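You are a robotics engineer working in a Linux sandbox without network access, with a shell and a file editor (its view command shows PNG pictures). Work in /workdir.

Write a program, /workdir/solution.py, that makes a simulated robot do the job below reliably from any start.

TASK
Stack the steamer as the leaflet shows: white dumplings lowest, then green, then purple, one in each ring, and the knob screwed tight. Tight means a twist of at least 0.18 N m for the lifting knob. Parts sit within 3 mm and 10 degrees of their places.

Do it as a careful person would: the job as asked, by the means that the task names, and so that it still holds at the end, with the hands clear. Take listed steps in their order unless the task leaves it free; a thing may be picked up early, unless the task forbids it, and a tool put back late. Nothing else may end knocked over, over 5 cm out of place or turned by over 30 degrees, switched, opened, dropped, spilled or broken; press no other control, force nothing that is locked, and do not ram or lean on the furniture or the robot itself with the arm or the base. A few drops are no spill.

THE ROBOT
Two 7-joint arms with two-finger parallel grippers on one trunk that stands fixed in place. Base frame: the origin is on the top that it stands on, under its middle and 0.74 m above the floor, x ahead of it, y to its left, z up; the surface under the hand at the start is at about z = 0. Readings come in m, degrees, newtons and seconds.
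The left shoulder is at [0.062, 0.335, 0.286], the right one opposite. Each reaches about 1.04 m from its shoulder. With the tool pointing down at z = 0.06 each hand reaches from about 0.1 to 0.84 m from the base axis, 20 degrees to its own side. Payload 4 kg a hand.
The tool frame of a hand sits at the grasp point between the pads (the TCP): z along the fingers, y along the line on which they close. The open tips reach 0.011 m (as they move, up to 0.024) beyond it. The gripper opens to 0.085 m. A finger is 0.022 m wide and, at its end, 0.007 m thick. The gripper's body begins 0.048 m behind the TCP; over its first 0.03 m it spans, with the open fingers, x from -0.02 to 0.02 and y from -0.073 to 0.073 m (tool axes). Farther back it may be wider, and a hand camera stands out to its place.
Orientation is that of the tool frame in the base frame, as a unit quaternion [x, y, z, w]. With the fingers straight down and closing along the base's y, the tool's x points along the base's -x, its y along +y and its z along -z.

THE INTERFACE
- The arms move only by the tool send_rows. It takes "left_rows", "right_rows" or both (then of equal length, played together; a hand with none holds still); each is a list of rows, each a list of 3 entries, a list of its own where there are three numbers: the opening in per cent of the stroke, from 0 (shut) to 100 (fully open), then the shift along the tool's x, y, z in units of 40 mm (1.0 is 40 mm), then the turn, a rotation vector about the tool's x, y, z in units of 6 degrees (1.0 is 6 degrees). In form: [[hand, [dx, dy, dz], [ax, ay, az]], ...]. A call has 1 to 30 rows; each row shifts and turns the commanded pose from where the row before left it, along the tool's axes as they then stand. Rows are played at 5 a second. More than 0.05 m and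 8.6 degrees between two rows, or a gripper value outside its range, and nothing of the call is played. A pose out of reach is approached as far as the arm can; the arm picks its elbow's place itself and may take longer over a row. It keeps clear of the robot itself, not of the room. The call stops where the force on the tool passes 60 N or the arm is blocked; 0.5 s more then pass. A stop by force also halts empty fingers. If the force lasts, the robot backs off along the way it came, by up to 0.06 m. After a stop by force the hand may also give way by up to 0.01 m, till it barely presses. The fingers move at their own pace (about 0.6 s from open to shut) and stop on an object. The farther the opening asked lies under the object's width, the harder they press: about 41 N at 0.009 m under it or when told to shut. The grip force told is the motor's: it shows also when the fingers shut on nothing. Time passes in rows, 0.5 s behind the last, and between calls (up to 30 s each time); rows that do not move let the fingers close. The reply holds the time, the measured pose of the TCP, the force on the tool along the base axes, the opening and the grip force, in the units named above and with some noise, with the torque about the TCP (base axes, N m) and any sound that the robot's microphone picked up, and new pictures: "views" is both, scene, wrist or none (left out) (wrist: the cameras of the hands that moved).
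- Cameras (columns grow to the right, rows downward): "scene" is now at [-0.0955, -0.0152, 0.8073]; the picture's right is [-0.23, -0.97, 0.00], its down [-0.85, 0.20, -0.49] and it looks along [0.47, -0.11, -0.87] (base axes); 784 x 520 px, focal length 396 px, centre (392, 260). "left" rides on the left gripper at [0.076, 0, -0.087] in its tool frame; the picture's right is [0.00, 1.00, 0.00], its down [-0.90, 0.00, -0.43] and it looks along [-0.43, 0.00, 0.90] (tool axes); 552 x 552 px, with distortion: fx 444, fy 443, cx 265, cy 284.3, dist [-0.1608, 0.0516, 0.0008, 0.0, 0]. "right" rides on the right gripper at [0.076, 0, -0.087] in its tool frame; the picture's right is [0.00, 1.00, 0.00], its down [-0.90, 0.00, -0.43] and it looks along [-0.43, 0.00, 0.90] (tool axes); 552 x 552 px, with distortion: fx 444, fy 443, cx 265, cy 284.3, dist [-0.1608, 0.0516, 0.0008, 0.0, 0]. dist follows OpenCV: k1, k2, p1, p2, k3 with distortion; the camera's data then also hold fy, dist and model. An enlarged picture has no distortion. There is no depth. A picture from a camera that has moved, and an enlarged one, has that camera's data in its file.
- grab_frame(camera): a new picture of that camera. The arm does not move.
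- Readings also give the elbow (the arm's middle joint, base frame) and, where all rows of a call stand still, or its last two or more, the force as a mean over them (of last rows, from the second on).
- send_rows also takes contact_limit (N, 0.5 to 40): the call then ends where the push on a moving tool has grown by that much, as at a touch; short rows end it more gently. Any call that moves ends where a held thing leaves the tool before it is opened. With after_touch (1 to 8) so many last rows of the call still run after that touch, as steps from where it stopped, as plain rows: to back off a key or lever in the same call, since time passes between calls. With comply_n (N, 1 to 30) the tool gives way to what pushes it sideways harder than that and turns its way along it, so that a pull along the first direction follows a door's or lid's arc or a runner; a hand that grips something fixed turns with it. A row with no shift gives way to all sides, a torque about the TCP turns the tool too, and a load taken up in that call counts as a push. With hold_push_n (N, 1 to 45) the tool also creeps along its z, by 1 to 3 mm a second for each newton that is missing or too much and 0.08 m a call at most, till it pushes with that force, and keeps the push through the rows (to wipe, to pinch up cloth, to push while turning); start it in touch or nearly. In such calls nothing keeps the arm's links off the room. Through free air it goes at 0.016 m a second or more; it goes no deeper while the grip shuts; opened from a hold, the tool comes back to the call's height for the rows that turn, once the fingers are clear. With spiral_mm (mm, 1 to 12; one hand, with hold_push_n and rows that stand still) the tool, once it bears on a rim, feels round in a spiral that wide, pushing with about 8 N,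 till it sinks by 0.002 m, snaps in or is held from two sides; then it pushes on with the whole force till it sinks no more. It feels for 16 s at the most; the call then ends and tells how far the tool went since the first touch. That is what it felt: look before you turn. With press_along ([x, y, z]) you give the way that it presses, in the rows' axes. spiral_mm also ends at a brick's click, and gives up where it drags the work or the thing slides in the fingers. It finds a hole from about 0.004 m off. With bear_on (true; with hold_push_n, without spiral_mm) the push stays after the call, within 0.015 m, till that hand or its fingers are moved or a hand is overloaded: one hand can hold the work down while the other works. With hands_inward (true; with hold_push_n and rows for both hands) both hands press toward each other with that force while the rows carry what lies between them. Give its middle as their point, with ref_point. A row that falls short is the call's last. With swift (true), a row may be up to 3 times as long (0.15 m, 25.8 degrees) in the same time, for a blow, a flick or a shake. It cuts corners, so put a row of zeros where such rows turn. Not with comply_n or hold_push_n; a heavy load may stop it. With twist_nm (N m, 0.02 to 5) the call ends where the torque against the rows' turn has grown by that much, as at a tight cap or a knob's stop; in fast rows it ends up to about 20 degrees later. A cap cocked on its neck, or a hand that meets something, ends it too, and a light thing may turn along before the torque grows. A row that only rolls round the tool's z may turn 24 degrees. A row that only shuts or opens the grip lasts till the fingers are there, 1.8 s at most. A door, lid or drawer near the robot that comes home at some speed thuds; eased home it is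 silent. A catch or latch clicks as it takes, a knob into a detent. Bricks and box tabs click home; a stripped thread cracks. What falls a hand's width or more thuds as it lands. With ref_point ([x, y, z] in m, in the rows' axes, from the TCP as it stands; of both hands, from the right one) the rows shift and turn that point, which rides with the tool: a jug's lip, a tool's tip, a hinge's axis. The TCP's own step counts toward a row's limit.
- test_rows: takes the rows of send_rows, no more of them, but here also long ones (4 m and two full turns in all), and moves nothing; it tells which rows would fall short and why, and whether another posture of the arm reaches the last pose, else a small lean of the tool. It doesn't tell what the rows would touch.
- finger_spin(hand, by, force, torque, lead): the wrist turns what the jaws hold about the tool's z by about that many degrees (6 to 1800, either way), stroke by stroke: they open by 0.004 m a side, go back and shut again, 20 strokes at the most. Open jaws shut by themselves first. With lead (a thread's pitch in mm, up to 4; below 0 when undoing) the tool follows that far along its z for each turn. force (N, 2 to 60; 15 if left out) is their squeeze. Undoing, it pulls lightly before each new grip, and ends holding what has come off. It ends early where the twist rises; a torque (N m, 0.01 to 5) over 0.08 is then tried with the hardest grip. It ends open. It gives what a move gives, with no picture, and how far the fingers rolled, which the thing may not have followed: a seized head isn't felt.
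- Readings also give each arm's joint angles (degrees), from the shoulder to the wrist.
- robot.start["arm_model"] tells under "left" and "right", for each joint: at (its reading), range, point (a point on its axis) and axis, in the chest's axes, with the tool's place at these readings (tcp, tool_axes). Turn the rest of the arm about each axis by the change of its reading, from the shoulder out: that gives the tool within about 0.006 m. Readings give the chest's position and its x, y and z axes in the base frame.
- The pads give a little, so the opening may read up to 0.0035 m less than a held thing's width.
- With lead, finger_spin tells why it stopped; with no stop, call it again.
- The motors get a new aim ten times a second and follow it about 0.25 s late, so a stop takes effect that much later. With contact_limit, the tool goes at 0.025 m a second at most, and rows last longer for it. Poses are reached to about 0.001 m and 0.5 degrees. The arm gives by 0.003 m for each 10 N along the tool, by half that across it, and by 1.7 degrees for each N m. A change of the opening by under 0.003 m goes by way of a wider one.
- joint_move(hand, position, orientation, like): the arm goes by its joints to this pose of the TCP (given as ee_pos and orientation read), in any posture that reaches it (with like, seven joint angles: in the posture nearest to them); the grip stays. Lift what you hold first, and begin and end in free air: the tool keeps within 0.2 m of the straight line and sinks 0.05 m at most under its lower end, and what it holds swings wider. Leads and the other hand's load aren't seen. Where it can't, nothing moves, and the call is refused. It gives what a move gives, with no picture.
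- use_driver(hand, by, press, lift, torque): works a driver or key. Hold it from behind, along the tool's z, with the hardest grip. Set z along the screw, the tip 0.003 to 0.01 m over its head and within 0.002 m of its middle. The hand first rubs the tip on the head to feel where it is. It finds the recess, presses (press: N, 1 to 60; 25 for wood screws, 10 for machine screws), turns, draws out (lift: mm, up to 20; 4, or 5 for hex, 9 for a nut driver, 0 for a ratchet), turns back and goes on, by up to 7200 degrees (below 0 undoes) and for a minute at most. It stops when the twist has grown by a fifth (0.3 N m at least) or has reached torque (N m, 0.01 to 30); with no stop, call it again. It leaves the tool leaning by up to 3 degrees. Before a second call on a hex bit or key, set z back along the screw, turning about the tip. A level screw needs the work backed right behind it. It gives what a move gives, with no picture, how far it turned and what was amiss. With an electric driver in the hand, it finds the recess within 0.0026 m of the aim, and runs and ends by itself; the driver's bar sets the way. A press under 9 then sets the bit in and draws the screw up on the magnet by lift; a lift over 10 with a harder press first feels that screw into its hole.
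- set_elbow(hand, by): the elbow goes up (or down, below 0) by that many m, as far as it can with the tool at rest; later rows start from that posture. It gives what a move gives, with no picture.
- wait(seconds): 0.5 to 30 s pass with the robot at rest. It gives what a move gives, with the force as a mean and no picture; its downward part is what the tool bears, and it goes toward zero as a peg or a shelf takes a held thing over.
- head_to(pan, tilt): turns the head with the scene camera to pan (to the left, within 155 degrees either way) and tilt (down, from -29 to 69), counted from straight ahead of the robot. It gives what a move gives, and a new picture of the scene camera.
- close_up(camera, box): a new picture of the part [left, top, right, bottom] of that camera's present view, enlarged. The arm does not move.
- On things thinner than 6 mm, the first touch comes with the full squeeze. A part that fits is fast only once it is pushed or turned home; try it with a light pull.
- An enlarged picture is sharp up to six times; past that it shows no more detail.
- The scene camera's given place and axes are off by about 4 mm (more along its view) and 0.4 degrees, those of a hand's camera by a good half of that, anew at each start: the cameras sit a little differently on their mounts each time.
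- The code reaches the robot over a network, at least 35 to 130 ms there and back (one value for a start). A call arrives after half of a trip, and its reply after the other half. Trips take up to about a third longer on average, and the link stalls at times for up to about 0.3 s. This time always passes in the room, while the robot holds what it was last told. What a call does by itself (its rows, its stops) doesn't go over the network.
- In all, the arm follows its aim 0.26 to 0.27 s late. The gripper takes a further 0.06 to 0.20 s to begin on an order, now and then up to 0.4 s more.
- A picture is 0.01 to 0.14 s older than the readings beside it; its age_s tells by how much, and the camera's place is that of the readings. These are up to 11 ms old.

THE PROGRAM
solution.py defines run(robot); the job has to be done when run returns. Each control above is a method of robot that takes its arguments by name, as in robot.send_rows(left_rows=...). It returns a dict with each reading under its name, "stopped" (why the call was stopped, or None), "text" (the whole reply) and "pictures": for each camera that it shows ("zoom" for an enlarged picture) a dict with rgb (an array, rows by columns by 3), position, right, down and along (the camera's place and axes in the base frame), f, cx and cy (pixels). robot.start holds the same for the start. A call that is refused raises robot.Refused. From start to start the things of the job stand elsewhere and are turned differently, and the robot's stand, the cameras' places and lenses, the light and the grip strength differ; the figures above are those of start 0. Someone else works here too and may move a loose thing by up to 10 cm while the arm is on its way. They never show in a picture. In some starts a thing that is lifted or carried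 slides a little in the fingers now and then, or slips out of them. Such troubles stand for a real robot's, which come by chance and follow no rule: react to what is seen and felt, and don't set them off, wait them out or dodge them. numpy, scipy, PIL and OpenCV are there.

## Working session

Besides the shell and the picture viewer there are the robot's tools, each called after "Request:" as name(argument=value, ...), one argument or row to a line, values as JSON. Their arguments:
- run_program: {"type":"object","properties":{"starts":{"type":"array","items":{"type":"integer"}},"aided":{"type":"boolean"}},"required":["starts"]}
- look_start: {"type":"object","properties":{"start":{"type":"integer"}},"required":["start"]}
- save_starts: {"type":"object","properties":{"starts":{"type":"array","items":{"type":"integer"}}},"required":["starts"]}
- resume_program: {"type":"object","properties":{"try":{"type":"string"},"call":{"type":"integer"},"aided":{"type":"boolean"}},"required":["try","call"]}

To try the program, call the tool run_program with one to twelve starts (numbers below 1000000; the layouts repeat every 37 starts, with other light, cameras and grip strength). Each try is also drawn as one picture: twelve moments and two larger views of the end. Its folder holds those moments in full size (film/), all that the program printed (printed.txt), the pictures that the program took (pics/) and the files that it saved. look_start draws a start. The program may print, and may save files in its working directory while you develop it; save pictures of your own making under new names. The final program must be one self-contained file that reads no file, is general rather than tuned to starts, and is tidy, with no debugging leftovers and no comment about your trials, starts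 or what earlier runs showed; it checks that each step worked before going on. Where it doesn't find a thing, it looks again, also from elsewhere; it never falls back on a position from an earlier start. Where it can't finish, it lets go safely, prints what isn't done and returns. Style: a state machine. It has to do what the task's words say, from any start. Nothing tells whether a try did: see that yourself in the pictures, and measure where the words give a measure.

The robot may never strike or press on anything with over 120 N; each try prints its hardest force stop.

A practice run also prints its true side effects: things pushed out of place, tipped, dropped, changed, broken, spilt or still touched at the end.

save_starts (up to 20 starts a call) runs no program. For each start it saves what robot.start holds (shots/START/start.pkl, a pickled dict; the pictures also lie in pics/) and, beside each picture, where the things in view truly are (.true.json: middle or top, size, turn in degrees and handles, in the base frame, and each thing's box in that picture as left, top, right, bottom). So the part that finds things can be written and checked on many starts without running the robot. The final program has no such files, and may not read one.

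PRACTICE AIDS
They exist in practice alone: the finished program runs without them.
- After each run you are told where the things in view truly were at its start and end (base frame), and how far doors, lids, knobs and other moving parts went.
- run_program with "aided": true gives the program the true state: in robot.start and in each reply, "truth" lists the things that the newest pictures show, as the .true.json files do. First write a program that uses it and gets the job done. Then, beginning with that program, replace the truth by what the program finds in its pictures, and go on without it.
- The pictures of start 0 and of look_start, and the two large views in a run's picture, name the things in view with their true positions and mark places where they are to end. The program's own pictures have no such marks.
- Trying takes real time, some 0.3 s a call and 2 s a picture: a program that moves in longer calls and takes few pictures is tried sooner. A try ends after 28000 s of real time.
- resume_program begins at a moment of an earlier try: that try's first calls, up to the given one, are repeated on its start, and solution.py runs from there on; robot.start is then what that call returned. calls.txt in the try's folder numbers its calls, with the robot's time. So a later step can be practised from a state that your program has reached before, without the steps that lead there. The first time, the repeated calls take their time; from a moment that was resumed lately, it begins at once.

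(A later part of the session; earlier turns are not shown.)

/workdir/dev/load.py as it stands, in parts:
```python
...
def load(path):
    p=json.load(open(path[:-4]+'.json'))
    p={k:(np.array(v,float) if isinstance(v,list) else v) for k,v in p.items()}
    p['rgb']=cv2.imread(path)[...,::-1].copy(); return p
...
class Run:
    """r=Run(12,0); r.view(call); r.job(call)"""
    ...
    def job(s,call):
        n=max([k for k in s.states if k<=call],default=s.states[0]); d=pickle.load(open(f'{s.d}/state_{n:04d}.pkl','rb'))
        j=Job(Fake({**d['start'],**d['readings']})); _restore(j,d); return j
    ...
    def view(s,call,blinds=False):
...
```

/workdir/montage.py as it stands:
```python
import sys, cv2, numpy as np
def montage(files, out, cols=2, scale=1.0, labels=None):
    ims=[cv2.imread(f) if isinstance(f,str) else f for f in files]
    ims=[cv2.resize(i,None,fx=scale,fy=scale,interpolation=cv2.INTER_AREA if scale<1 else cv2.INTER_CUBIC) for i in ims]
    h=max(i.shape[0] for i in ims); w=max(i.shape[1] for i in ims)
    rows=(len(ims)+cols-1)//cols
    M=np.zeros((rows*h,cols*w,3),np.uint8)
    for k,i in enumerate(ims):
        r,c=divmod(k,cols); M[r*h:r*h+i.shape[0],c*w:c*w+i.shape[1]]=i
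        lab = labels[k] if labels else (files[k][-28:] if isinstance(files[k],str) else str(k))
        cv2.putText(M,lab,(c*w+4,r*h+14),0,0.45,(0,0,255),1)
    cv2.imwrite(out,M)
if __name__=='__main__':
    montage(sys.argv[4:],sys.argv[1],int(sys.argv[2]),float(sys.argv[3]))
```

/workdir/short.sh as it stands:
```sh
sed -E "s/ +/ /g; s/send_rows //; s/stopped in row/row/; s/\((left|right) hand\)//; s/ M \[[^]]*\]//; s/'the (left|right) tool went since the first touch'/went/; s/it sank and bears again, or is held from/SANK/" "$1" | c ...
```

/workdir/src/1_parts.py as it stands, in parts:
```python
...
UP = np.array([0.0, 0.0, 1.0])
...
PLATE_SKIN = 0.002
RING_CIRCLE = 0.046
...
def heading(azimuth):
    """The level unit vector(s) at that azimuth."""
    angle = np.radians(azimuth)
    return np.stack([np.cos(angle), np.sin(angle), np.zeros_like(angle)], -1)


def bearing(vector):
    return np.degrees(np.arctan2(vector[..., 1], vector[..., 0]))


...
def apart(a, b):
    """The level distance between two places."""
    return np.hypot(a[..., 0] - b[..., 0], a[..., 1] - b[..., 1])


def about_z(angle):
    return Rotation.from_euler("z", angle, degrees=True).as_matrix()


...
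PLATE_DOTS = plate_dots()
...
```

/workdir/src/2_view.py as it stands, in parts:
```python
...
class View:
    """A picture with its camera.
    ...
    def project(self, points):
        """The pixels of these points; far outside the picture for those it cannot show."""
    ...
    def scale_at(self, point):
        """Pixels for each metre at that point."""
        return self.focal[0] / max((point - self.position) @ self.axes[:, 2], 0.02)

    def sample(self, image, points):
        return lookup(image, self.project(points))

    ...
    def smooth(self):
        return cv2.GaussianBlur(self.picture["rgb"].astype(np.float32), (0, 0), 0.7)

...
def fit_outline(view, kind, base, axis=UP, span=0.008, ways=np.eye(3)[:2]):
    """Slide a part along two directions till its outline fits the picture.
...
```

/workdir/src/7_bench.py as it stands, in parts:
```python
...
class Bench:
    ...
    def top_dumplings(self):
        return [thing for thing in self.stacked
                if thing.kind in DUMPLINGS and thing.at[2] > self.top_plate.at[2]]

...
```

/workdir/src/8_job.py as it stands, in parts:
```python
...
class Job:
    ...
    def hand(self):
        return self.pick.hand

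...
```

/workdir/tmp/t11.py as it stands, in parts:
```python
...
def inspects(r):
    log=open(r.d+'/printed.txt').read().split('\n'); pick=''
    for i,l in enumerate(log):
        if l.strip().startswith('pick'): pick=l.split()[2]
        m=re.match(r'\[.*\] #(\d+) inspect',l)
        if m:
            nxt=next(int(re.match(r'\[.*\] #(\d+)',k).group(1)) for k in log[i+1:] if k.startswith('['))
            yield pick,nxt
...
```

```bash
cd /workdir && cat > tmp/t22.py <<'EOF'
exec(open('dev/load.py').read())
D=pickle.load(open('tmp/inspects.pkl','rb'))
def holes_shown(view,plate_at,yaw,k):
    dots=plate_at+PLATE_DOTS[21*k:21*k+16]@about_z(yaw).T
    grey=view.smooth.mean(2)
    mid=view.sample(grey,dots)
    ring=view.sample(grey,dots[:,None]+0.0026*heading(np.arange(0,360,60)))
    return ((np.sort(ring,1)[:,1]-mid)/(np.sort(ring,1)[:,1]+10)>0.1).mean()
rows=[]
for d in D:
    v=View(d['pic'],d['mount'],d['tint'],d['robot']); at,yaw=d['plate']; kind=DUMPLINGS[d['tiers']-1]
    rings=at+RING_CIRCLE*heading(yaw+np.arange(0,360,90))+PLATE_SKIN*UP
    T=[t for t in d['truth'] if 'dumpling' in t['name'] and abs(t['centre'][2]-at[2]-0.018)<0.01]
    P=[t for t in d['truth'] if 'plate' in t['name'] and abs(t['centre'][2]-at[2]-0.0085)<0.004]
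    for k,ring in enumerate(rings):
        t=[t for t in T if apart(np.array(t['centre']),ring)<0.02]
        base,fit,inv=fit_outline(v,kind,ring,span=0.02)
        b2,f2,_=fit_outline(v,kind,ring,span=0.005)
        h=holes_shown(v,at,yaw,k)
        rows.append((d['id'],kind.colour,k,bool(t),h,fit,1000*apart(base,ring),f2,1000*apart(b2,ring),1000*apart(b2,np.array(t[0]['centre'])) if t else -1,len(d['truth'])))
pickle.dump(rows,open('tmp/rows.pkl','wb'))
for occ in (True,False):
  for c in ('white','green','purple'):
    R=np.array([r[4:10] for r in rows if r[3]==occ and r[1]==c])
    print(occ,c,len(R)); print(np.percentile(R,[0,1,5,50,95,99,100],axis=0).round(2).T)
for r in rows:
    if (r[3] and (r[4]>0.1 or r[5]<0.6 or r[6]>2.2)) or (not r[3] and (r[4]<0.6 or r[5]>0.35)): print(r[0],r[1],r[2],r[3],np.round(r[4:],2))
EOF
python tmp/t22.py | cut -c1-150 | head -150
```

```text
True white 284
[[ 0.    0.    0.    0.    0.    0.    0.06]
 [ 0.25  0.31  0.63  0.85  0.94  0.95  0.96]
 [ 0.04  0.05  0.25  0.81  1.85  2.24 19.96]
 [ 0.18  0.3   0.63  0.85  0.94  0.95  0.96]
 [ 0.03  0.06  0.24  0.82  1.85  2.24  5.15]
 [ 0.03  0.07  0.15  0.63  1.29  1.72  2.4 ]]
True green 242
[[0.   0.   0.   0.   0.06 0.06 0.06]
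 [0.77 0.77 0.84 0.95 0.97 0.97 0.97]
 [0.04 0.07 0.16 0.73 1.71 1.79 2.06]
 [0.77 0.77 0.83 0.95 0.97 0.97 0.97]
 [0.03 0.06 0.16 0.74 1.72 1.79 2.03]
 [0.05 0.09 0.15 0.56 1.1  1.4  1.47]]
True purple 181
[[0.   0.   0.   0.   0.06 0.12 0.12]
 [0.68 0.72 0.77 0.9  0.95 0.95 0.96]
 [0.03 0.12 0.28 0.81 1.86 2.2  2.25]
 [0.68 0.72 0.77 0.9  0.95 0.95 0.96]
 [0.03 0.12 0.28 0.81 1.86 2.2  2.25]
 [0.04 0.09 0.2  0.6  1.26 1.5  1.67]]
False white 260
[[ 0.06  1.    1.    1.    1.    1.    1.  ]
 [ 0.08  0.09  0.1   0.19  0.28  0.3   0.32]
 [ 5.22  5.33  5.58 19.11 36.44 37.34 38.03]
 [ 0.02  0.05  0.09  0.18  0.25  0.29  0.3 ]
 [ 0.28  0.38  2.71  7.12  8.11  8.5   9.  ]
 [-1.   -1.   -1.   -1.   -1.   -1.   -1.  ]]
False green 162
[[ 1.    1.    1.    1.    1.    1.    1.  ]
 [ 0.01  0.01  0.01  0.02  0.1   0.11  0.12]
 [ 0.04  0.16  0.5  22.3  35.7  38.18 40.28]
 [ 0.    0.01  0.01  0.02  0.03  0.04  0.06]
 [ 0.02  0.06  0.2   0.89  5.89  6.99  8.26]
 [-1.   -1.   -1.   -1.   -1.   -1.   -1.  ]]
False purple 303
[[ 0.    0.    0.    1.    1.    1.    1.  ]
 [ 0.02  0.02  0.03  0.05  0.94  0.95  0.96]
 [ 0.16  0.26  0.54  5.57 27.89 30.77 37.74]
 [ 0.01  0.02  0.03  0.05  0.94  0.95  0.96]
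 [ 0.16  0.26  0.54  2.92  6.17  7.15  7.55]
 [-1.   -1.   -1.   -1.   -1.   -1.   -1.  ]]
(20, 3, 130) white 3 True [ 0.    0.59  0.2   0.59  0.22  0.36 16.  ]
(20, 7, 424) purple 0 False [ 0.    0.79  0.9   0.79  0.9  -1.   16.  ]
(20, 7, 447) purple 0 False [ 0.    0.8   0.98  0.8   0.98 -1.   16.  ]
(20, 7, 447) purple 1 False [ 0.    0.93  0.85  0.93  0.85 -1.   16.  ]
(20, 7, 471) purple 0 False [ 0.    0.8   0.94  0.8   0.94 -1.   16.  ]
(20, 7, 471) purple 1 False [ 0.    0.93  0.85  0.93  0.85 -1.   16.  ]
(20, 9, 409) purple 1 False [ 0.    0.95  1.03  0.95  1.03 -1.   16.  ]
(20, 9, 438) purple 0 False [ 0.    0.89  1.64  0.89  1.64 -1.   16.  ]
(20, 9, 438) purple 1 False [ 0.    0.95  0.94  0.95  0.94 -1.   16.  ]
(20, 9, 464) purple 0 False [ 0.    0.91  1.23  0.91  1.23 -1.   16.  ]
(20, 9, 464) purple 1 False [ 0.    0.94  1.04  0.94  1.04 -1.   16.  ]
(20, 9, 489) purple 0 False [ 0.    0.91  1.45  0.91  1.45 -1.   16.  ]
(20, 9, 489) purple 1 False [ 0.    0.93  0.98  0.93  0.98 -1.   16.  ]
(20, 9, 527) purple 0 False [ 0.    0.89  1.62  0.89  1.62 -1.   16.  ]
(20, 9, 527) purple 1 False [ 0.    0.91  1.04  0.91  1.04 -1.   16.  ]
(20, 9, 604) purple 0 False [ 0.    0.9   1.53  0.9   1.53 -1.   16.  ]
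(20, 9, 604) purple 1 False [ 0.06  0.91  1.    0.91  1.   -1.   16.  ]
(21, 10, 387) purple 1 False [ 0.    0.92  1.69  0.92  1.69 -1.   16.  ]
(21, 10, 411) purple 1 False [ 0.    0.92  1.56  0.92  1.56 -1.   16.  ]
(21, 10, 434) purple 1 False [ 0.    0.91  1.62  0.91  1.62 -1.   16.  ]
(21, 10, 434) purple 3 False [ 0.    0.93  2.04  0.93  2.04 -1.   16.  ]
(21, 10, 459) purple 1 False [ 0.    0.9   1.54  0.9   1.54 -1.   16.  ]
(21, 10, 459) purple 3 False [ 0.    0.88  2.09  0.88  2.09 -1.   16.  ]
(21, 10, 486) purple 1 False [ 0.    0.91  1.6   0.9   1.6  -1.   16.  ]
(21, 10, 486) purple 3 False [ 0.    0.95  2.07  0.95  2.07 -1.   16.  ]
(21, 10, 509) purple 1 False [ 0.    0.91  1.72  0.91  1.72 -1.   16.  ]
(21, 10, 509) purple 3 False [ 0.    0.9   1.98  0.9   1.98 -1.   16.  ]
(21, 10, 600) purple 1 False [ 0.    0.92  1.63  0.92  1.63 -1.   16.  ]
(21, 10, 600) purple 3 False [ 0.    0.93  1.79  0.93  1.79 -1.   16.  ]
(21, 11, 554) purple 3 False [ 0.    0.81  0.26  0.81  0.27 -1.   16.  ]
(21, 11, 575) purple 2 False [ 0.    0.92  1.12  0.92  1.12 -1.   16.  ]
(21, 11, 575) purple 3 False [ 0.   0.8  0.3  0.8  0.3 -1.  16. ]
(21, 11, 589) purple 2 False [ 0.    0.93  1.35  0.93  1.35 -1.   16.  ]
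(21, 11, 589) purple 3 False [ 0.    0.82  0.18  0.82  0.17 -1.   16.  ]
(21, 11, 614) purple 2 False [ 0.    0.92  1.17  0.92  1.17 -1.   16.  ]
(21, 11, 614) purple 3 False [ 0.    0.84  0.25  0.84  0.25 -1.   16.  ]
(21, 11, 637) purple 0 True [ 0.12  0.94  1.42  0.94  1.42  0.2  16.  ]
(21, 11, 637) purple 2 False [ 0.    0.94  1.21  0.94  1.2  -1.   16.  ]
(21, 11, 637) purple 3 False [ 0.    0.85  0.26  0.85  0.26 -1.   16.  ]
(21, 11, 696) purple 0 True [ 0.12  0.93  1.4   0.93  1.4   0.47 16.  ]
(21, 11, 696) purple 2 False [ 0.    0.94  1.13  0.94  1.13 -1.   16.  ]
(21, 11, 696) purple 3 False [ 0.    0.88  0.56  0.88  0.57 -1.   16.  ]
(21, 11, 736) purple 0 True [ 0.12  0.9   1.35  0.9   1.35  1.03 16.  ]
(21, 11, 736) purple 2 False [ 0.    0.93  1.24  0.93  1.24 -1.   16.  ]
(21, 11, 736) purple 3 False [ 0.    0.8   0.57  0.8   0.57 -1.   16.  ]
(21, 11, 812) purple 0 True [ 0.12  0.94  1.48  0.94  1.48  0.47 16.  ]
(21, 11, 812) purple 2 False [ 0.    0.94  1.32  0.94  1.32 -1.   16.  ]
(21, 11, 812) purple 3 False [ 0.    0.83  0.16  0.83  0.16 -1.   16.  ]
(21, 13, 153) white 1 True [ 0.    0.8   2.25  0.8   2.26  0.29 16.  ]
(21, 13, 180) white 1 True [ 0.    0.77  2.23  0.77  2.23  0.22 16.  ]
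(21, 13, 180) white 2 True [ 0.    0.88  2.23  0.88  2.22  0.61 16.  ]
(21, 13, 209) white 1 True [ 0.    0.8   2.23  0.8   2.24  0.09 16.  ]
(21, 13, 419) purple 0 False [ 0.    0.83  0.94  0.83  0.94 -1.   16.  ]
(21, 13, 445) purple 0 False [ 0.    0.85  0.89  0.85  0.89 -1.   16.  ]
(21, 13, 445) purple 3 False [ 0.    0.93  0.27  0.93  0.26 -1.   16.  ]
(21, 13, 471) purple 0 False [ 0.    0.83  0.92  0.83  0.93 -1.   16.  ]
(21, 13, 471) purple 3 False [ 0.    0.94  0.35  0.94  0.35 -1.   16.  ]
(21, 13, 530) purple 0 False [ 0.    0.83  0.93  0.83  0.93 -1.   16.  ]
(21, 13, 530) purple 3 False [ 0.    0.92  0.27  0.92  0.27 -1.   16.  ]
(21, 13, 560) purple 0 False [ 0.    0.81  0.89  0.81  0.89 -1.   16.  ]
(21, 13, 560) purple 3 False [ 0.    0.93  0.41  0.93  0.41 -1.   16.  ]
(21, 2, 130) white 0 False [ 0.06  0.08 20.76  0.08  7.92 -1.   16.  ]
(21, 2, 130) white 3 True [ 0.    0.52  1.15  0.52  1.14  0.23 16.  ]
(21, 2, 149) white 0 True [ 0.    0.31  0.22  0.31  0.22  0.73 16.  ]
(21, 2, 149) white 3 True [ 0.    0.52  1.24  0.52  1.25  0.52 16.  ]
(21, 4, 393) purple 3 False [ 0.    0.88  0.64  0.88  0.65 -1.   16.  ]
(21, 4, 418) purple 3 False [ 0.    0.9   1.08  0.9   1.08 -1.   16.  ]
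(21, 4, 440) purple 3 False [ 0.06  0.88  0.64  0.88  0.64 -1.   16.  ]
(21, 4, 462) purple 0 False [ 0.    0.9   1.28  0.9   1.28 -1.   16.  ]
(21, 4, 462) purple 3 False [ 0.    0.87  0.77  0.87  0.77 -1.   16.  ]
(21, 4, 504) purple 0 False [ 0.   0.9  1.3  0.9  1.3 -1.  16. ]
(21, 4, 504) purple 3 False [ 0.06  0.9   0.88  0.9   0.88 -1.   16.  ]
(21, 4, 542) purple 0 False [ 0.    0.88  1.32  0.88  1.32 -1.   16.  ]
(21, 4, 542) purple 3 False [ 0.06  0.84  1.12  0.84  1.12 -1.   16.  ]
(21, 4, 616) purple 0 False [ 0.    0.91  1.4   0.91  1.4  -1.   16.  ]
(21, 4, 616) purple 3 False [ 0.    0.85  0.59  0.85  0.59 -1.   16.  ]
(21, 6, 411) purple 3 False [ 0.    0.94  1.45  0.94  1.45 -1.   16.  ]
(21, 6, 435) purple 2 False [ 0.    0.93  0.54  0.93  0.54 -1.   16.  ]
(21, 6, 435) purple 3 False [ 0.    0.89  1.32  0.89  1.32 -1.   16.  ]
(21, 6, 457) purple 2 False [ 0.    0.95  0.34  0.95  0.33 -1.   16.  ]
(21, 6, 457) purple 3 False [ 0.    0.94  1.5   0.94  1.5  -1.   16.  ]
(21, 6, 485) purple 2 False [ 0.    0.94  0.45  0.94  0.45 -1.   16.  ]
(21, 6, 485) purple 3 False [ 0.    0.91  1.54  0.91  1.54 -1.   16.  ]
(21, 8, 398) purple 0 False [ 0.    0.78  0.66  0.78  0.66 -1.   16.  ]
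(21, 8, 421) purple 0 False [ 0.    0.83  0.69  0.83  0.69 -1.   16.  ]
(21, 8, 445) purple 0 False [ 0.    0.82  0.64  0.82  0.64 -1.   16.  ]
(21, 8, 445) purple 1 False [ 0.06  0.91  0.61  0.91  0.61 -1.   16.  ]
(25, 14, 454) purple 3 False [ 0.    0.93  1.46  0.93  1.45 -1.   16.  ]
(25, 14, 475) purple 1 False [ 0.    0.92  1.67  0.92  1.67 -1.   16.  ]
(25, 14, 475) purple 3 False [ 0.    0.94  1.48  0.94  1.48 -1.   16.  ]
(25, 14, 498) purple 1 False [ 0.    0.92  1.58  0.92  1.58 -1.   16.  ]
(25, 14, 498) purple 3 False [ 0.    0.92  1.58  0.92  1.59 -1.   16.  ]
(25, 15, 430) purple 3 False [ 0.    0.73  0.51  0.73  0.51 -1.   16.  ]
(25, 15, 455) purple 3 False [ 0.    0.76  0.62  0.76  0.62 -1.   16.  ]
(25, 15, 479) purple 1 False [ 0.    0.95  1.24  0.95  1.24 -1.   16.  ]
(25, 15, 479) purple 3 False [ 0.06  0.87  0.91  0.87  0.91 -1.   16.  ]
(25, 15, 498) purple 1 False [ 0.    0.95  1.21  0.95  1.21 -1.   16.  ]
(25, 15, 498) purple 3 False [ 0.06  0.84  0.92  0.85  0.92 -1.   16.  ]
(25, 15, 514) purple 1 False [ 0.06  0.95  1.2   0.95  1.2  -1.   16.  ]
(25, 15, 514) purple 3 False [ 0.    0.85  0.83  0.85  0.84 -1.   16.  ]
(25, 15, 536) purple 1 False [ 0.    0.85  1.25  0.85  1.25 -1.   16.  ]
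(25, 15, 536) purple 3 False [ 0.    0.76  0.87  0.77  0.87 -1.   16.  ]
(25, 15, 615) purple 1 False [ 0.    0.9   1.18  0.9   1.17 -1.   16.  ]
(25, 15, 615) purple 3 False [ 0.    0.69  0.69  0.69  0.69 -1.   16.  ]
(25, 16, 424) purple 0 False [ 0.    0.78  1.4   0.78  1.4  -1.   16.  ]
(25, 16, 447) purple 0 False [ 0.    0.76  1.34  0.76  1.34 -1.   16.  ]
(25, 16, 447) purple 3 False [ 0.    0.92  1.96  0.92  1.96 -1.   16.  ]
(25, 16, 469) purple 0 False [ 0.    0.78  1.4   0.78  1.4  -1.   16.  ]
```

```bash
cd /workdir && cat > tmp/t23.py <<'EOF'
exec(open('dev/load.py').read())
D={d['id']:d for d in pickle.load(open('tmp/inspects.pkl','rb'))}
rows=pickle.load(open('tmp/rows.pkl','rb'))
W=sorted([r for r in rows if r[1]=='white' and r[4]<0.3],key=lambda r:r[7])[:12]
ims=[];lab=[]
for r in W:
    d=D[r[0]]; v=View(d['pic'],d['mount'],d['tint'],d['robot']); at,yaw=d['plate']
    ring=at+RING_CIRCLE*heading(yaw+90*r[2])+PLATE_SKIN*UP
    p=v.project(ring+0.01*UP); h=int(0.035*v.scale_at(ring))
    im=cv2.getRectSubPix(v.picture['rgb'][...,::-1].copy(),(2*h,2*h),(float(p[0]),float(p[1])))
    ims.append(cv2.resize(im,(300,300),interpolation=cv2.INTER_CUBIC)); lab.append(f'{r[0]} {r[7]:.2f} {r[8]:.1f}')
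montage(ims,'tmp/m1.png',4,1.0,lab)
EOF
python tmp/t23.py
```

```text
(no output)
```

View /workdir/tmp/m1.png

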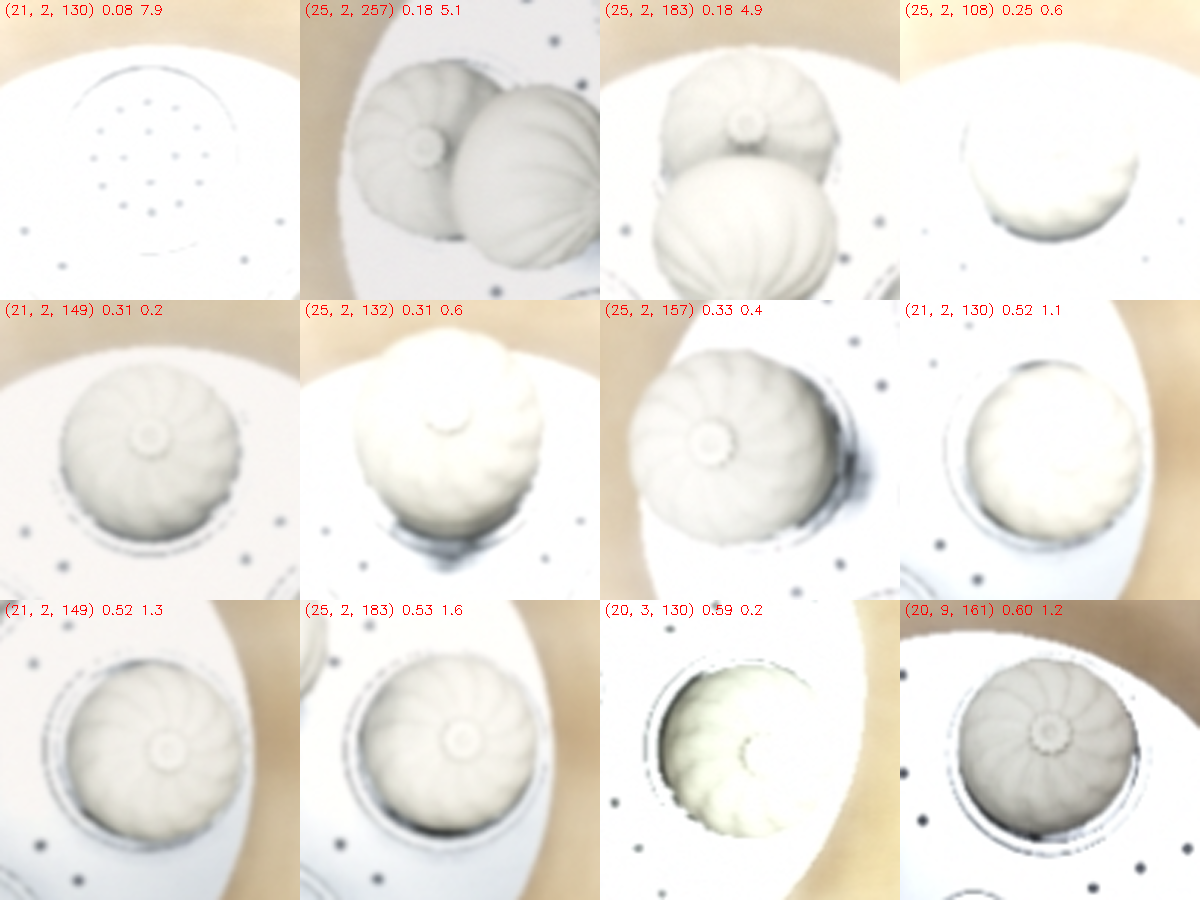

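```bash
cd /workdir && cat > tmp/t24.py <<'EOF'
exec(open('dev/load.py').read())
import re
R=[]
for d in sorted(glob.glob('runs/02[5]_start*')):
    run,s=int(d[5:8]),int(d.split('start')[1]); r=Run(run,s)
    log=open(r.d+'/printed.txt').read().split('\n')
    st=[(i,int(m.group(1)),m.group(2)) for i,l in enumerate(log) for m in [re.match(r'\[.*\] #(\d+) (\w+)',l)] if m]
    for k,(i,n,name) in enumerate(st):
        if name!='set_in_ring' or st[k+1][2]!='inspect' or st[k+2][2]!='choose': continue
        j0=r.job(st[k+1][1]); j1=r.job(st[k+2][1]); b=j1.bench
        felt=[l.split() for l in log[i:st[k+1][0]] if 'felt' in l][0]
        off=re.findall(r'[-\d.]+',' '.join(felt[3:]))
        g=j0.goal; ring=min(b.rings(),key=lambda x:apart(x,g))
        T=[t for t in b.top_dumplings()+b.loose if apart(t.at,ring)<0.012 and t.kind in DUMPLINGS]
        if not T: continue
        a=heading(g[3]); side=heading(g[3]+90); e=(T[0].at-ring)*1000; o=np.array([*map(float,off),0])
        rad=heading(bearing(ring-b.stand.at))
        op=[l for l in log[i:st[k+1][0]] if ' op ' in l][-1].split(' op ')[1].split()[:2]
        R.append((s,n,j0.pick.hand.name[0],g[4],e@a,e@side,felt[1],o@a,o@side,e@rad,*op))
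for r in R: print(*[('%.1f'%x if isinstance(x,float) else x) for x in r])
A=np.array([(r[3],r[4],r[5],r[7],r[8]) for r in R])
for t in (-16,-25,-35):
    m=np.abs(A[:,0]-t)<3; print(t,m.sum(),A[m,1:].mean(0),A[m,1:].std(0))
print(np.corrcoef(A[:,1:].T))
EOF
python tmp/t24.py
```

```text
1 119 r -35.0 0.5 -0.6 0.0 0.4 0.1 0.5 0.0383 12.8
1 142 r -16.1 0.4 -0.4 0.6 0.7 -0.0 0.4 0.0391 15.0
1 166 r -34.8 0.4 -0.2 0.6 0.2 0.7 0.4 0.0393 13.6
1 217 l -16.0 -0.4 0.2 0.7 -0.6 0.7 -0.4 0.0393 15.8
1 288 r -25.0 -0.5 0.2 0.1 -0.2 0.6 -0.5 0.0389 14.6
1 312 r -15.9 0.1 -0.1 -0.6 -0.9 0.0 0.1 0.039 13.6
1 336 r -15.8 0.5 -0.9 1.0 -0.3 0.5 0.9 0.0388 12.5
1 422 l -16.1 -0.6 -0.3 None 0.1 -0.2 -0.6 0.0392 13.4
1 504 r -16.1 0.1 -1.4 -0.7 -0.8 -0.6 0.1 0.0389 15.0
1 525 r -15.8 0.0 -1.7 -0.2 0.2 -1.2 0.0 0.0397 13.6
1 549 r -16.2 -0.5 -0.2 0.4 -1.0 0.2 -0.4 0.0394 15.7
1 569 r -15.9 -0.5 -0.6 0.1 0.0 -0.4 -0.8 0.0389 14.8
14 94 r -16.2 -0.4 -0.4 -0.2 -0.6 -0.1 -0.4 0.0394 11.8
14 124 l -16.0 1.5 -0.4 0.8 0.5 0.1 1.5 0.0379 9.6
14 149 r -16.0 0.4 -0.4 0.7 0.6 -0.1 0.4 0.0387 12.3
14 177 r -35.1 0.7 0.5 0.2 -0.1 0.5 0.5 0.0384 10.0
14 261 l -16.0 0.2 -0.1 None 0.7 0.4 0.2 0.038 8.8
14 282 l -25.0 -0.7 0.0 -0.7 0.1 0.1 -0.7 0.0385 11.6
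14 307 r -16.2 -0.2 0.0 -0.8 0.4 -0.3 -0.2 0.0385 11.8
14 333 r -16.1 -0.0 -0.2 0.9 0.4 0.1 -0.0 0.0385 10.8
14 423 r -16.0 1.2 0.4 None 0.6 0.3 1.2 0.0382 11.2
14 445 r -35.1 -1.4 0.3 -0.4 0.0 -0.1 -1.4 0.0383 11.6
14 465 r -16.0 1.6 -0.4 -0.1 0.1 -0.5 1.6 0.039 12.1
14 486 r -24.9 -1.3 -0.7 0.2 0.3 -0.4 -1.3 0.0392 12.3
15 97 r -16.1 0.3 -0.3 -0.1 -0.0 -0.3 0.3 0.0391 13.8
15 128 r -16.1 -0.4 -0.5 0.0 -0.0 -0.5 -0.4 0.039 13.2
15 156 r -16.0 1.2 0.2 0.5 0.2 0.4 1.2 0.0391 12.9
15 185 r -16.0 -0.5 0.1 0.5 -0.1 -0.0 -0.5 0.0393 13.4
15 261 r -15.8 -0.6 -0.1 -1.1 0.1 0.2 -0.6 0.0387 10.6
15 282 r -25.1 -0.2 -0.0 0.0 0.4 0.4 -0.2 0.0393 12.4
15 305 r -16.2 -0.5 0.2 -0.1 0.4 0.6 -0.5 0.0392 12.9
15 329 l -35.1 0.5 0.7 1.1 0.3 0.4 0.5 0.0385 9.9
15 396 r -16.0 -0.6 0.0 -0.6 0.2 0.3 -0.6 0.0385 14.1
15 419 r -16.1 -0.3 -0.4 None -0.4 0.1 -0.3 0.0388 10.7
15 441 r -35.0 -1.2 -0.0 0.3 -0.5 0.2 -1.2 0.0381 10.0
15 470 r -35.0 -1.2 0.2 0.2 -0.2 0.4 -1.2 0.0385 10.5
16 100 r -16.5 -0.9 -0.1 0.3 -0.1 -0.6 -0.9 0.0392 16.3
16 128 r -16.0 -0.7 -0.2 0.0 0.2 -0.1 -0.7 0.0394 15.6
16 160 r -34.9 0.2 -0.3 0.6 0.1 -0.8 0.1 0.0389 15.5
16 193 r -25.1 0.7 -0.3 0.6 0.3 -0.6 0.8 0.0392 17.9
16 269 r -16.1 -0.4 -0.3 -0.4 0.5 0.0 -0.5 0.0392 14.7
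16 292 r -16.0 -0.7 0.5 -0.2 -0.1 0.1 -0.7 0.0382 13.7
16 316 r -16.4 -1.5 0.2 0.6 -0.8 0.1 -1.5 0.0384 12.6
16 337 r -15.9 1.0 0.7 0.9 0.1 0.4 1.0 0.0391 14.8
16 415 r -25.0 0.1 1.4 -0.7 0.4 0.5 0.1 0.0393 15.9
16 438 r -34.9 -1.9 0.5 -0.4 -0.3 0.3 -2.0 0.0389 15.2
16 460 r -15.8 1.6 0.1 0.1 0.7 -0.5 1.6 0.0392 16.0
16 482 r -16.0 -0.5 0.5 0.6 -0.6 0.5 -0.5 0.0393 16.6
17 95 r -15.9 1.0 1.6 0.2 -1.4 1.3 1.0 0.0388 19.1
17 126 r -24.8 0.8 -1.0 0.2 -0.4 -0.4 1.1 0.0392 22.6
17 147 r -24.8 0.6 -0.1 0.8 0.5 0.5 0.6 0.039 21.6
17 195 l -15.9 -0.2 -0.5 0.9 -0.6 0.5 -0.2 0.0392 22.1
17 275 r -15.8 0.8 -0.5 -0.4 0.9 -0.2 0.8 0.0386 19.4
17 299 r -16.1 0.2 -0.5 -0.6 -0.8 0.4 0.2 0.0377 18.8
17 321 r -15.9 -1.7 0.3 0.3 -0.9 0.5 -1.6 0.0398 20.6
17 366 l -16.3 -0.4 0.9 -0.3 -0.5 1.2 -0.4 0.0392 20.1
17 467 r -24.7 0.5 -0.1 -0.5 0.7 0.5 0.5 0.0392 20.2
17 491 r -16.0 -0.8 -0.5 0.4 -0.7 0.1 -0.6 0.039 22.2
17 517 r -35.0 -0.4 -1.7 -0.0 0.6 -1.1 -0.5 0.0384 18.8
17 539 r -15.9 -0.9 -0.9 0.7 -0.1 -1.1 -1.3 0.0379 19.5
18 98 r -16.0 0.2 -0.3 0.3 0.2 -0.1 0.2 0.0392 12.1
18 120 r -16.1 0.4 0.1 0.1 -0.2 0.5 0.4 0.0388 12.2
18 142 r -34.8 1.7 -0.7 0.7 0.6 0.2 1.4 0.0385 9.1
18 164 r -16.1 -0.1 0.5 0.3 0.7 0.8 -0.4 0.0394 11.7
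18 228 r -16.3 0.2 0.4 -1.1 0.2 0.2 0.2 0.0393 11.6
18 249 r -16.0 1.0 -0.7 0.6 0.5 -0.1 1.0 0.0392 11.2
18 271 r -15.9 -0.7 -0.5 -0.5 -0.4 -0.3 -0.7 0.039 11.8
18 295 r -35.0 0.3 -0.6 0.1 0.2 0.4 0.4 0.0382 11.5
18 370 r -16.1 0.7 -0.8 None 0.4 0.1 0.7 0.0389 11.6
18 390 r -15.9 -0.2 -0.2 -0.4 0.2 -0.1 -0.2 0.0386 11.9
18 411 r -16.0 -0.5 -0.2 -0.3 0.5 -0.1 -0.5 0.0388 11.3
18 432 r -35.0 -1.1 0.4 0.3 -0.3 0.2 -1.1 0.0394 11.4
18 659 r -15.9 -0.6 -0.4 0.9 -0.2 -0.2 -0.6 0.039 11.3
19 91 l -15.8 1.1 -0.4 0.4 0.3 -0.1 1.1 0.0394 17.0
19 119 r -35.2 0.9 0.6 0.6 0.2 0.3 1.1 0.038 14.3
19 147 r -16.0 0.2 -0.3 0.3 -0.3 -0.4 0.2 0.0393 16.6
19 178 r -16.0 -0.5 -0.2 0.6 -0.6 -0.1 -0.5 0.0394 16.8
19 246 l -15.9 -0.2 -0.8 -0.4 0.2 -0.5 -0.2 0.0387 14.1
19 268 l -25.0 -0.9 -0.1 -0.5 -0.5 0.1 -0.9 0.0389 14.2
19 292 r -24.9 -1.0 0.4 0.6 -0.1 0.2 -1.1 0.0391 13.7
19 312 r -25.2 1.0 0.3 0.5 0.7 -0.0 1.0 0.0396 16.7
19 384 r -16.1 0.9 0.7 -0.4 0.3 0.2 0.9 0.0393 16.4
19 404 r -16.1 0.1 0.4 None 0.1 0.6 0.1 0.0392 17.3
19 424 r -35.0 -1.3 0.3 0.4 0.4 0.4 -1.4 0.0386 13.9
19 444 r -16.0 -1.0 -0.1 0.1 -0.6 -0.2 -1.0 0.0393 16.9
2 143 r -35.3 0.0 -0.1 0.4 -0.6 0.3 0.1 0.0387 14.6
2 244 r -35.2 1.2 0.1 -0.3 -0.3 -0.4 1.1 0.039 14.7
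-16 58 [-0.0255 -0.16   -0.0426  0.0461] [0.7405 0.5378 0.522  0.4584]
-25 12 [-0.0727 -0.0047  0.1882  0.1104] [0.7752 0.5727 0.4039 0.3897]
-35 17 [-0.1344 -0.037   0.0467  0.1023] [1.024  0.5832 0.3541 0.4542]
[[ 1.     -0.0414  0.377   0.029 ]
 [-0.0414  1.     -0.099   0.6853]
 [ 0.377  -0.099   1.     -0.1479]
 [ 0.029   0.6853 -0.1479  1.    ]]
```

```bash
cd /workdir && grep -H -B6 "left the tool" runs/02*/printed.txt runs/01*/printed.txt | grep -E "left the tool|carry|thread_on|set_in" | cut -c1-210; grep -H "recover" runs/02[0-5]*/printed.txt | cut -c1-160
```

```text
runs/020_start12/printed.txt-[ 590.9] #366 carry 
runs/020_start12/printed.txt:   c 368 send_rows right [0.3286, -0.1518, 0.1457] F [0.0, -0.2, 0.1] M [0.03, -0.02, -0.02] op 0.0337 0.0 stopped in row 7 (right hand): the held thing left the tool {} 
runs/021_start11/printed.txt-[ 757.0] #493 carry 
runs/021_start11/printed.txt:   c 495 send_rows left [0.46, 0.1549, 0.1608] F [-0.5, -0.6, 1.5] M [-0.05, 0.04, 0.0] op 0.0 32.4 stopped in row 8 (left hand): the held thing left the tool {'hardest press of bas
runs/021_start11/printed.txt-[ 900.8] #583 carry 
runs/021_start11/printed.txt:   c 585 send_rows right [0.3004, -0.6426, 0.1796] F [-0.4, -1.1, 1.9] M [0.06, 0.0, -0.03] op 0.0342 0.1 stopped in row 9 (right hand): the held thing left the tool {'hardest press
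runs/020_start0/printed.txt:[  60.4] #31 recover stopped in row 15 (left hand): the arm was blocked (forearm on something outside); the commanded pose is now th
runs/020_start12/printed.txt:[ 593.0] #368 recover a part slipped
runs/020_start3/printed.txt:[  56.0] #33 recover stopped in row 15 (left hand): the arm was blocked; the commanded pose is now the measured one
runs/020_start3/printed.txt:[ 114.0] #73 recover out of reach
runs/020_start7/printed.txt:[ 761.4] #489 recover stopped in row 1 (right hand): it sank and bears again, or is held from two sides; the commanded pose is now t
runs/020_start7/printed.txt:[ 775.3] #498 recover stopped in row 1 (right hand): it sank and bears again, or is held from two sides; the commanded pose is now t
runs/020_start7/printed.txt:[ 787.1] #507 recover stopped in row 1 (right hand): it sank and bears again, or is held from two sides; the commanded pose is now t
runs/020_start7/printed.txt:[ 798.1] #515 recover stopped in row 1 (right hand): it sank and bears again, or is held from two sides; the commanded pose is now t
runs/020_start7/printed.txt:[ 807.7] #521 recover stopped in row 1 (right hand): it sank and bears again, or is held from two sides; the commanded pose is now t
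runs/020_start7/printed.txt:[ 820.7] #527 recover stopped in row 1 (right hand): it sank and bears again, or is held from two sides; the commanded pose is now t
runs/020_start7/printed.txt:[ 830.0] #533 recover stopped in row 1 (right hand): it sank and bears again, or is held from two sides; the commanded pose is now t
runs/021_start1/printed.txt:[  61.2] #33 recover stopped in row 15 (left hand): the arm was blocked; the commanded pose is now the measured one
runs/021_start1/printed.txt:[ 121.8] #74 recover out of reach
runs/021_start1/printed.txt:[ 122.7] #75 recover out of reach
runs/021_start1/printed.txt:[ 123.6] #76 recover out of reach
runs/021_start1/printed.txt:[ 124.6] #77 recover out of reach
runs/021_start1/printed.txt:[ 125.5] #78 recover out of reach
runs/021_start1/printed.txt:[ 126.4] #79 recover out of reach
runs/021_start1/printed.txt:[ 127.3] #80 recover out of reach
runs/021_start11/printed.txt:[  59.3] #33 recover stopped in row 15 (left hand): the arm was blocked; the commanded pose is now the measured one
runs/021_start11/printed.txt:[ 119.6] #74 recover out of reach
runs/021_start11/printed.txt:[ 120.5] #75 recover out of reach
runs/021_start11/printed.txt:[ 121.3] #76 recover out of reach
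runs/021_start11/printed.txt:[ 122.2] #77 recover out of reach
runs/021_start11/printed.txt:[ 759.1] #495 recover a part slipped
runs/021_start11/printed.txt:[ 903.1] #585 recover a part slipped
runs/021_start2/printed.txt:[  67.4] #61 recover stopped in row 16 (left hand): the arm was blocked (forearm on something outside); the commanded pose is now th
runs/024_start11/printed.txt:[ 201.9] #99 recover out of reach
runs/025_start14/printed.txt:[ 526.3] #355 recover a part slipped
runs/025_start15/printed.txt:[ 751.8] #509 recover a part slipped
```

```bash
cd /workdir && cat tmp/x_thread.py; cat build.py; sh short.sh runs/025_start18/printed.txt 200 | sed -n '/set_knob/,$p' | cut -c1-170 | head -150
```

```text
_to=Job.thread_on
def _test(self):
    true=np.array(TRUE+[0.0]); let=Job.let_go; Job.let_go=lambda s:None; hold=self.hold; yaw=self.bench.stand.yaw
    for dx,dy,dyaw in OFFS:
        self.body.look(self.hand); T=[t for t in self.body.truth if 'stand' in t['name']]
        if T and apart(np.array(T[0]['centre']),true)>0.0009: true=np.array([*T[0]['centre'][:2],0])
        self.bench.stand.at=true+np.array([dx,dy,0])*MM; self.bench.stand.yaw=yaw+dyaw; t=self.body.readings['clock']
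        print('TEST',dx,dy,dyaw,true,T and T[0]['yaw'])
        r=_to(self); print('RESULT',r,round(self.body.readings['clock']-t),self.hold.place(self.hand.pose),self.hand.reading('opening'))
        self.try_again(); self.pick.aside=False
    Job.let_go=let
    return None
Job.thread_on=_test
"""python build.py [dev [statefile statename [extra.py]]]"""
import sys,glob,base64,zlib,re
s=''.join(open(f).read() for f in sorted(glob.glob('/workdir/src/*.py')))
if len(sys.argv)>1:
    h=open('/workdir/dev/hooks.py').read()
    if len(sys.argv)>3:
        n=int(re.search(r'state_(\d+)',sys.argv[2]).group(1))
        h=h.replace('_RESUME=None','_RESUME=%r'%((sys.argv[3],base64.b64encode(zlib.compress(open(sys.argv[2],'rb').read())).decode(),n),))
    s+=h
    for f in sys.argv[4:] if len(sys.argv)>3 else sys.argv[2:]: s+='\n'+open(f).read()
compile(s,'solution.py','exec'); open('/workdir/solution.py','w').write(s); print(len(s.split('\n')),'lines')
[ 683.4] #478 set_knob 
 c 483 left [0.3946, -0.1099, 0.2134] F [-0.3, 0.4, -0.3] op 0.0354 19.5 {} 
 c 484 left [0.3939, -0.1093, 0.2072] F [-2.9, -0.5, 1.2] op 0.0354 20.0 row 7 : TOUCH {} 
 felt -1.2 off [-0.7094 0.1345]
[ 692.6] #486 inspect 
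 stacked 19 stand [ 0.3937 -0.109 0. ] 76.5 offs [1.1, 1.3, 0.4, 0.5] loose on it []
[ 694.6] #489 choose 
[ 694.6] #489 screw_tight 
 knob height 492 0.17972897884933292
 c 499 left [0.393, -0.1091, 0.1902] F [-4.9, 3.5, 18.8] op 0.033 20.1 {} 
 c 507 left [0.3933, -0.1091, 0.1908] F [-5.5, 6.5, 19.4] op 0.033 20.2 {} 
 c 515 left [0.3931, -0.1092, 0.1803] F [-4.8, 4.5, 14.8] op 0.033 18.8 {} 
 c 522 left [0.3929, -0.1092, 0.1787] F [-4.7, 5.3, 17.2] op 0.0328 19.5 {} 
 c 528 left [0.3935, -0.1091, 0.1829] F [-3.3, 4.9, 16.8] op 0.0328 19.4 {} 
 c 535 left [0.3937, -0.1091, 0.1858] F [-3.6, 2.5, 17.3] op 0.0326 20.1 {} 
 c 541 left [0.3933, -0.1092, 0.1837] F [-3.8, 2.4, 16.8] op 0.0329 18.9 {} 
 c 546 left [0.3932, -0.1092, 0.184] F [-5.2, 4.0, 18.8] op 0.0328 19.3 {} 
 c 552 left [0.3937, -0.1094, 0.1862] F [-1.8, 2.5, 17.7] op 0.0329 20.3 {} 
 c 560 left [0.3946, -0.1099, 0.1837] F [2.1, 0.0, 0.3] op 0.0328 20.0 row 12 : the torque grew by the amount asked {} 
 c 561 left [0.3946, -0.1099, 0.1835] F [-3.8, 5.0, 17.0] op 0.0328 19.7 {} 
 c 562 left [0.3946, -0.1107, 0.1804] F [-2.8, 3.9, 15.3] op 0.0328 18.9 {} 
 c 563 left [0.3946, -0.1112, 0.1799] F [-2.3, 3.0, 17.8] op 0.0333 19.5 {} 
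 c 564 left [0.3945, -0.1117, 0.1772] F [-1.8, 2.1, 15.2] op 0.0333 19.8 {} 
 c 571 left [0.3939, -0.1095, 0.1978] F [0.8, 0.0, 0.8] op 0.0331 20.1 row 2 : the torque grew by the amount asked {} 
 c 572 left [0.3939, -0.1094, 0.1976] F [-3.7, 2.1, 16.7] op 0.0331 19.2 {} 
 c 573 left [0.394, -0.1096, 0.1939] F [-2.5, 2.2, 14.5] op 0.0338 20.1 {} 
 c 574 left [0.3939, -0.1096, 0.1906] F [-2.7, 2.1, 14.4] op 0.0344 19.6 {} 
 c 580 left [0.3942, -0.1091, 0.1976] F [0.2, -0.7, 0.5] op 0.0332 19.5 row 2 : the torque grew by the amount asked {} 
 c 581 left [0.3943, -0.109, 0.1972] F [-2.6, 2.4, 16.7] op 0.0337 19.9 {} 
 c 582 left [0.3944, -0.109, 0.1933] F [-2.3, 2.5, 13.5] op 0.0339 20.3 {} 
 c 587 left [0.394, -0.1099, 0.1945] F [0.9, -1.0, -0.4] op 0.033 15.3 row 2 : the torque grew by the amount asked {} 
 c 588 left [0.394, -0.1098, 0.1943] F [-3.1, 1.4, 16.4] op 0.033 19.5 {} 
 c 589 left [0.3939, -0.1096, 0.1901] F [-3.3, 2.5, 12.0] op 0.0343 19.9 {} 
 c 595 left [0.3947, -0.1084, 0.2] F [1.7, -1.4, 0.6] op 0.0361 19.7 row 1 : the torque grew by the amount asked {} 
 c 596 left [0.3947, -0.1086, 0.1979] F [-2.4, 1.1, 12.3] op 0.0354 19.9 {} 
 c 597 left [0.3945, -0.1085, 0.1936] F [-1.9, 1.8, 11.5] op 0.0351 19.7 {} 
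 c 602 left [0.394, -0.1098, 0.2002] F [1.6, -0.5, -0.2] op 0.0357 20.1 row 1 : the torque grew by the amount asked {} 
 c 603 left [0.3938, -0.11, 0.1984] F [-3.3, 1.5, 13.8] op 0.0352 19.6 {} 
 c 604 left [0.3937, -0.1101, 0.1946] F [-3.9, 2.4, 13.5] op 0.0345 19.7 {} 
 c 611 left [0.394, -0.1095, 0.1994] F [1.5, -0.9, 0.5] op 0.0348 17.6 row 2 : the torque grew by the amount asked {} 
 c 612 left [0.3939, -0.1096, 0.1976] F [-2.0, -1.3, 12.2] op 0.0341 16.6 {} 
 c 613 left [0.394, -0.1096, 0.1919] F [-2.8, 1.5, 12.3] op 0.0333 18.6 {} 
 knob height 619 0.17293177557400385
[ 927.8] #620 inspect 
 stacked 16 stand [ 0.3939 -0.1097 0. ] 83.0 offs [1.8, 2.2, 2.2] loose on it [('purple dumpling', 7.3)]
[ 947.3] #627 choose 
 pick right purple dumpling [ 0.3894 -0.1625 0.126 ] grip [45. 0.] cost 12.2 ASIDE cpu 2.3
[ 947.3] #627 approach 
 sight 630 True [ 0.389 -0.1629 0.126 ] d [-0.4475 -0.3997] ('white du', [0.385, -0.154, 0.046], -153.0, 0)
[ 952.7] #630 grasp 
 sight 632 True [ 0.3893 -0.1625 0.126 ] d [0.3391 0.4091] ('white du', [0.385, -0.154, 0.046], -153.0, 0)
 c 634 right [0.3892, -0.1614, 0.154] F [0.0, -0.1, -0.6] op 0.0544 0.1 {} 
[ 959.1] #635 carry 
[ 963.9] #638 put_aside 
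 c 639 right [0.2515, -0.0438, 0.0336] F [0.4, -0.1, -0.7] op 0.04 12.0 {} 
 c 640 right [0.2507, -0.0444, 0.0277] F [-1.0, -0.6, 0.6] op 0.04 11.0 row 7 : TOUCH {} 
 felt -1.0 off [ 0.3348 -0.1933]
[ 970.0] #642 inspect 
 stacked 18 stand [ 0.3949 -0.1094 0. ] 83.0 offs [1.9, 2.2, 2.2] loose on it []
[ 973.8] #645 choose 
 pick right purple dumpling [ 0.2503 -0.0451 0. ] grip [ 75. -16.] cost 1.4 cpu 0.3
[ 973.8] #645 approach 
 sight 648 True [ 0.2517 -0.0435 0. ] d [1.3943 1.6237] ('white du', [0.35, -0.099, 0.046], -110.0, 0)
[ 977.9] #648 grasp 
 sight 650 True [ 0.2519 -0.0429 0. ] d [0.2314 0.6007] ('white du', [0.35, -0.099, 0.046], -110.0, 0)
 c 655 right [0.2528, -0.0402, 0.0315] F [-0.9, -0.2, -0.3] op 0.0544 0.1 {} 
[ 986.2] #656 carry 
[ 994.8] #659 set_in_ring 
 c 662 right [0.388, -0.1573, 0.1628] F [0.8, -0.2, -1.4] op 0.039 11.0 {} 
 c 663 right [0.3879, -0.1573, 0.1585] F [-1.6, 0.4, 0.6] op 0.039 11.3 row 7 : TOUCH {} 
 felt 0.9 off [-0.13 0.2097]
[1001.9] #665 inspect 
 stacked 17 stand [ 0.3939 -0.1093 0. ] 83.1 offs [1.9, 2.1, 0.7, 2.2] loose on it []
[1004.3] #668 choose 
[1004.3] #668 search 
 cpu 6.0
 stand [ 0.3939 -0.1093 0. ] 83.1 {'plate': 0, 'white ': 1, 'green ': 0, 'purple': 0, 'sleeve': 0, 'knob': 0}
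[1044.1] #700 choose 
[1044.1] #700 search 
 cpu 7.0
 stand [ 0.3939 -0.1093 0. ] 83.1 {'plate': 0, 'white ': 1, 'green ': 0, 'purple': 0, 'sleeve': 0, 'knob': 0}
[1108.3] #742 choose 
[1108.3] #742 search 
 cpu 6.1
 stand [ 0.3939 -0.1093 0. ] 83.1 {'plate': 0, 'white ': 1, 'green ': 0, 'purple': 0, 'sleeve': 0, 'knob': 0}
[1155.3] #772 choose 
[1155.3] #772 search 
 cpu 6.8
 stand [ 0.3939 -0.1093 0. ] 83.1 {'plate': 0, 'white ': 3, 'green ': 0, 'purple': 0, 'sleeve': 0, 'knob': 0}
[1252.5] #828 choose 
[1252.5] #828 search 
 cpu 7.0
 stand [ 0.3939 -0.1093 0. ] 83.1 {'plate': 0, 'white ': 3, 'green ': 0, 'purple': 0, 'sleeve': 0, 'knob': 0}
[1306.6] #865 choose 
[1306.6] #865 search 
[1306.6] #865 give_up 
Stopped: could not find a sleeve.
[1306.6] #865 finish 
Not done: sleeve, knob.
 
END stacked 17 clock 1312.9 could not find a sleeve
```

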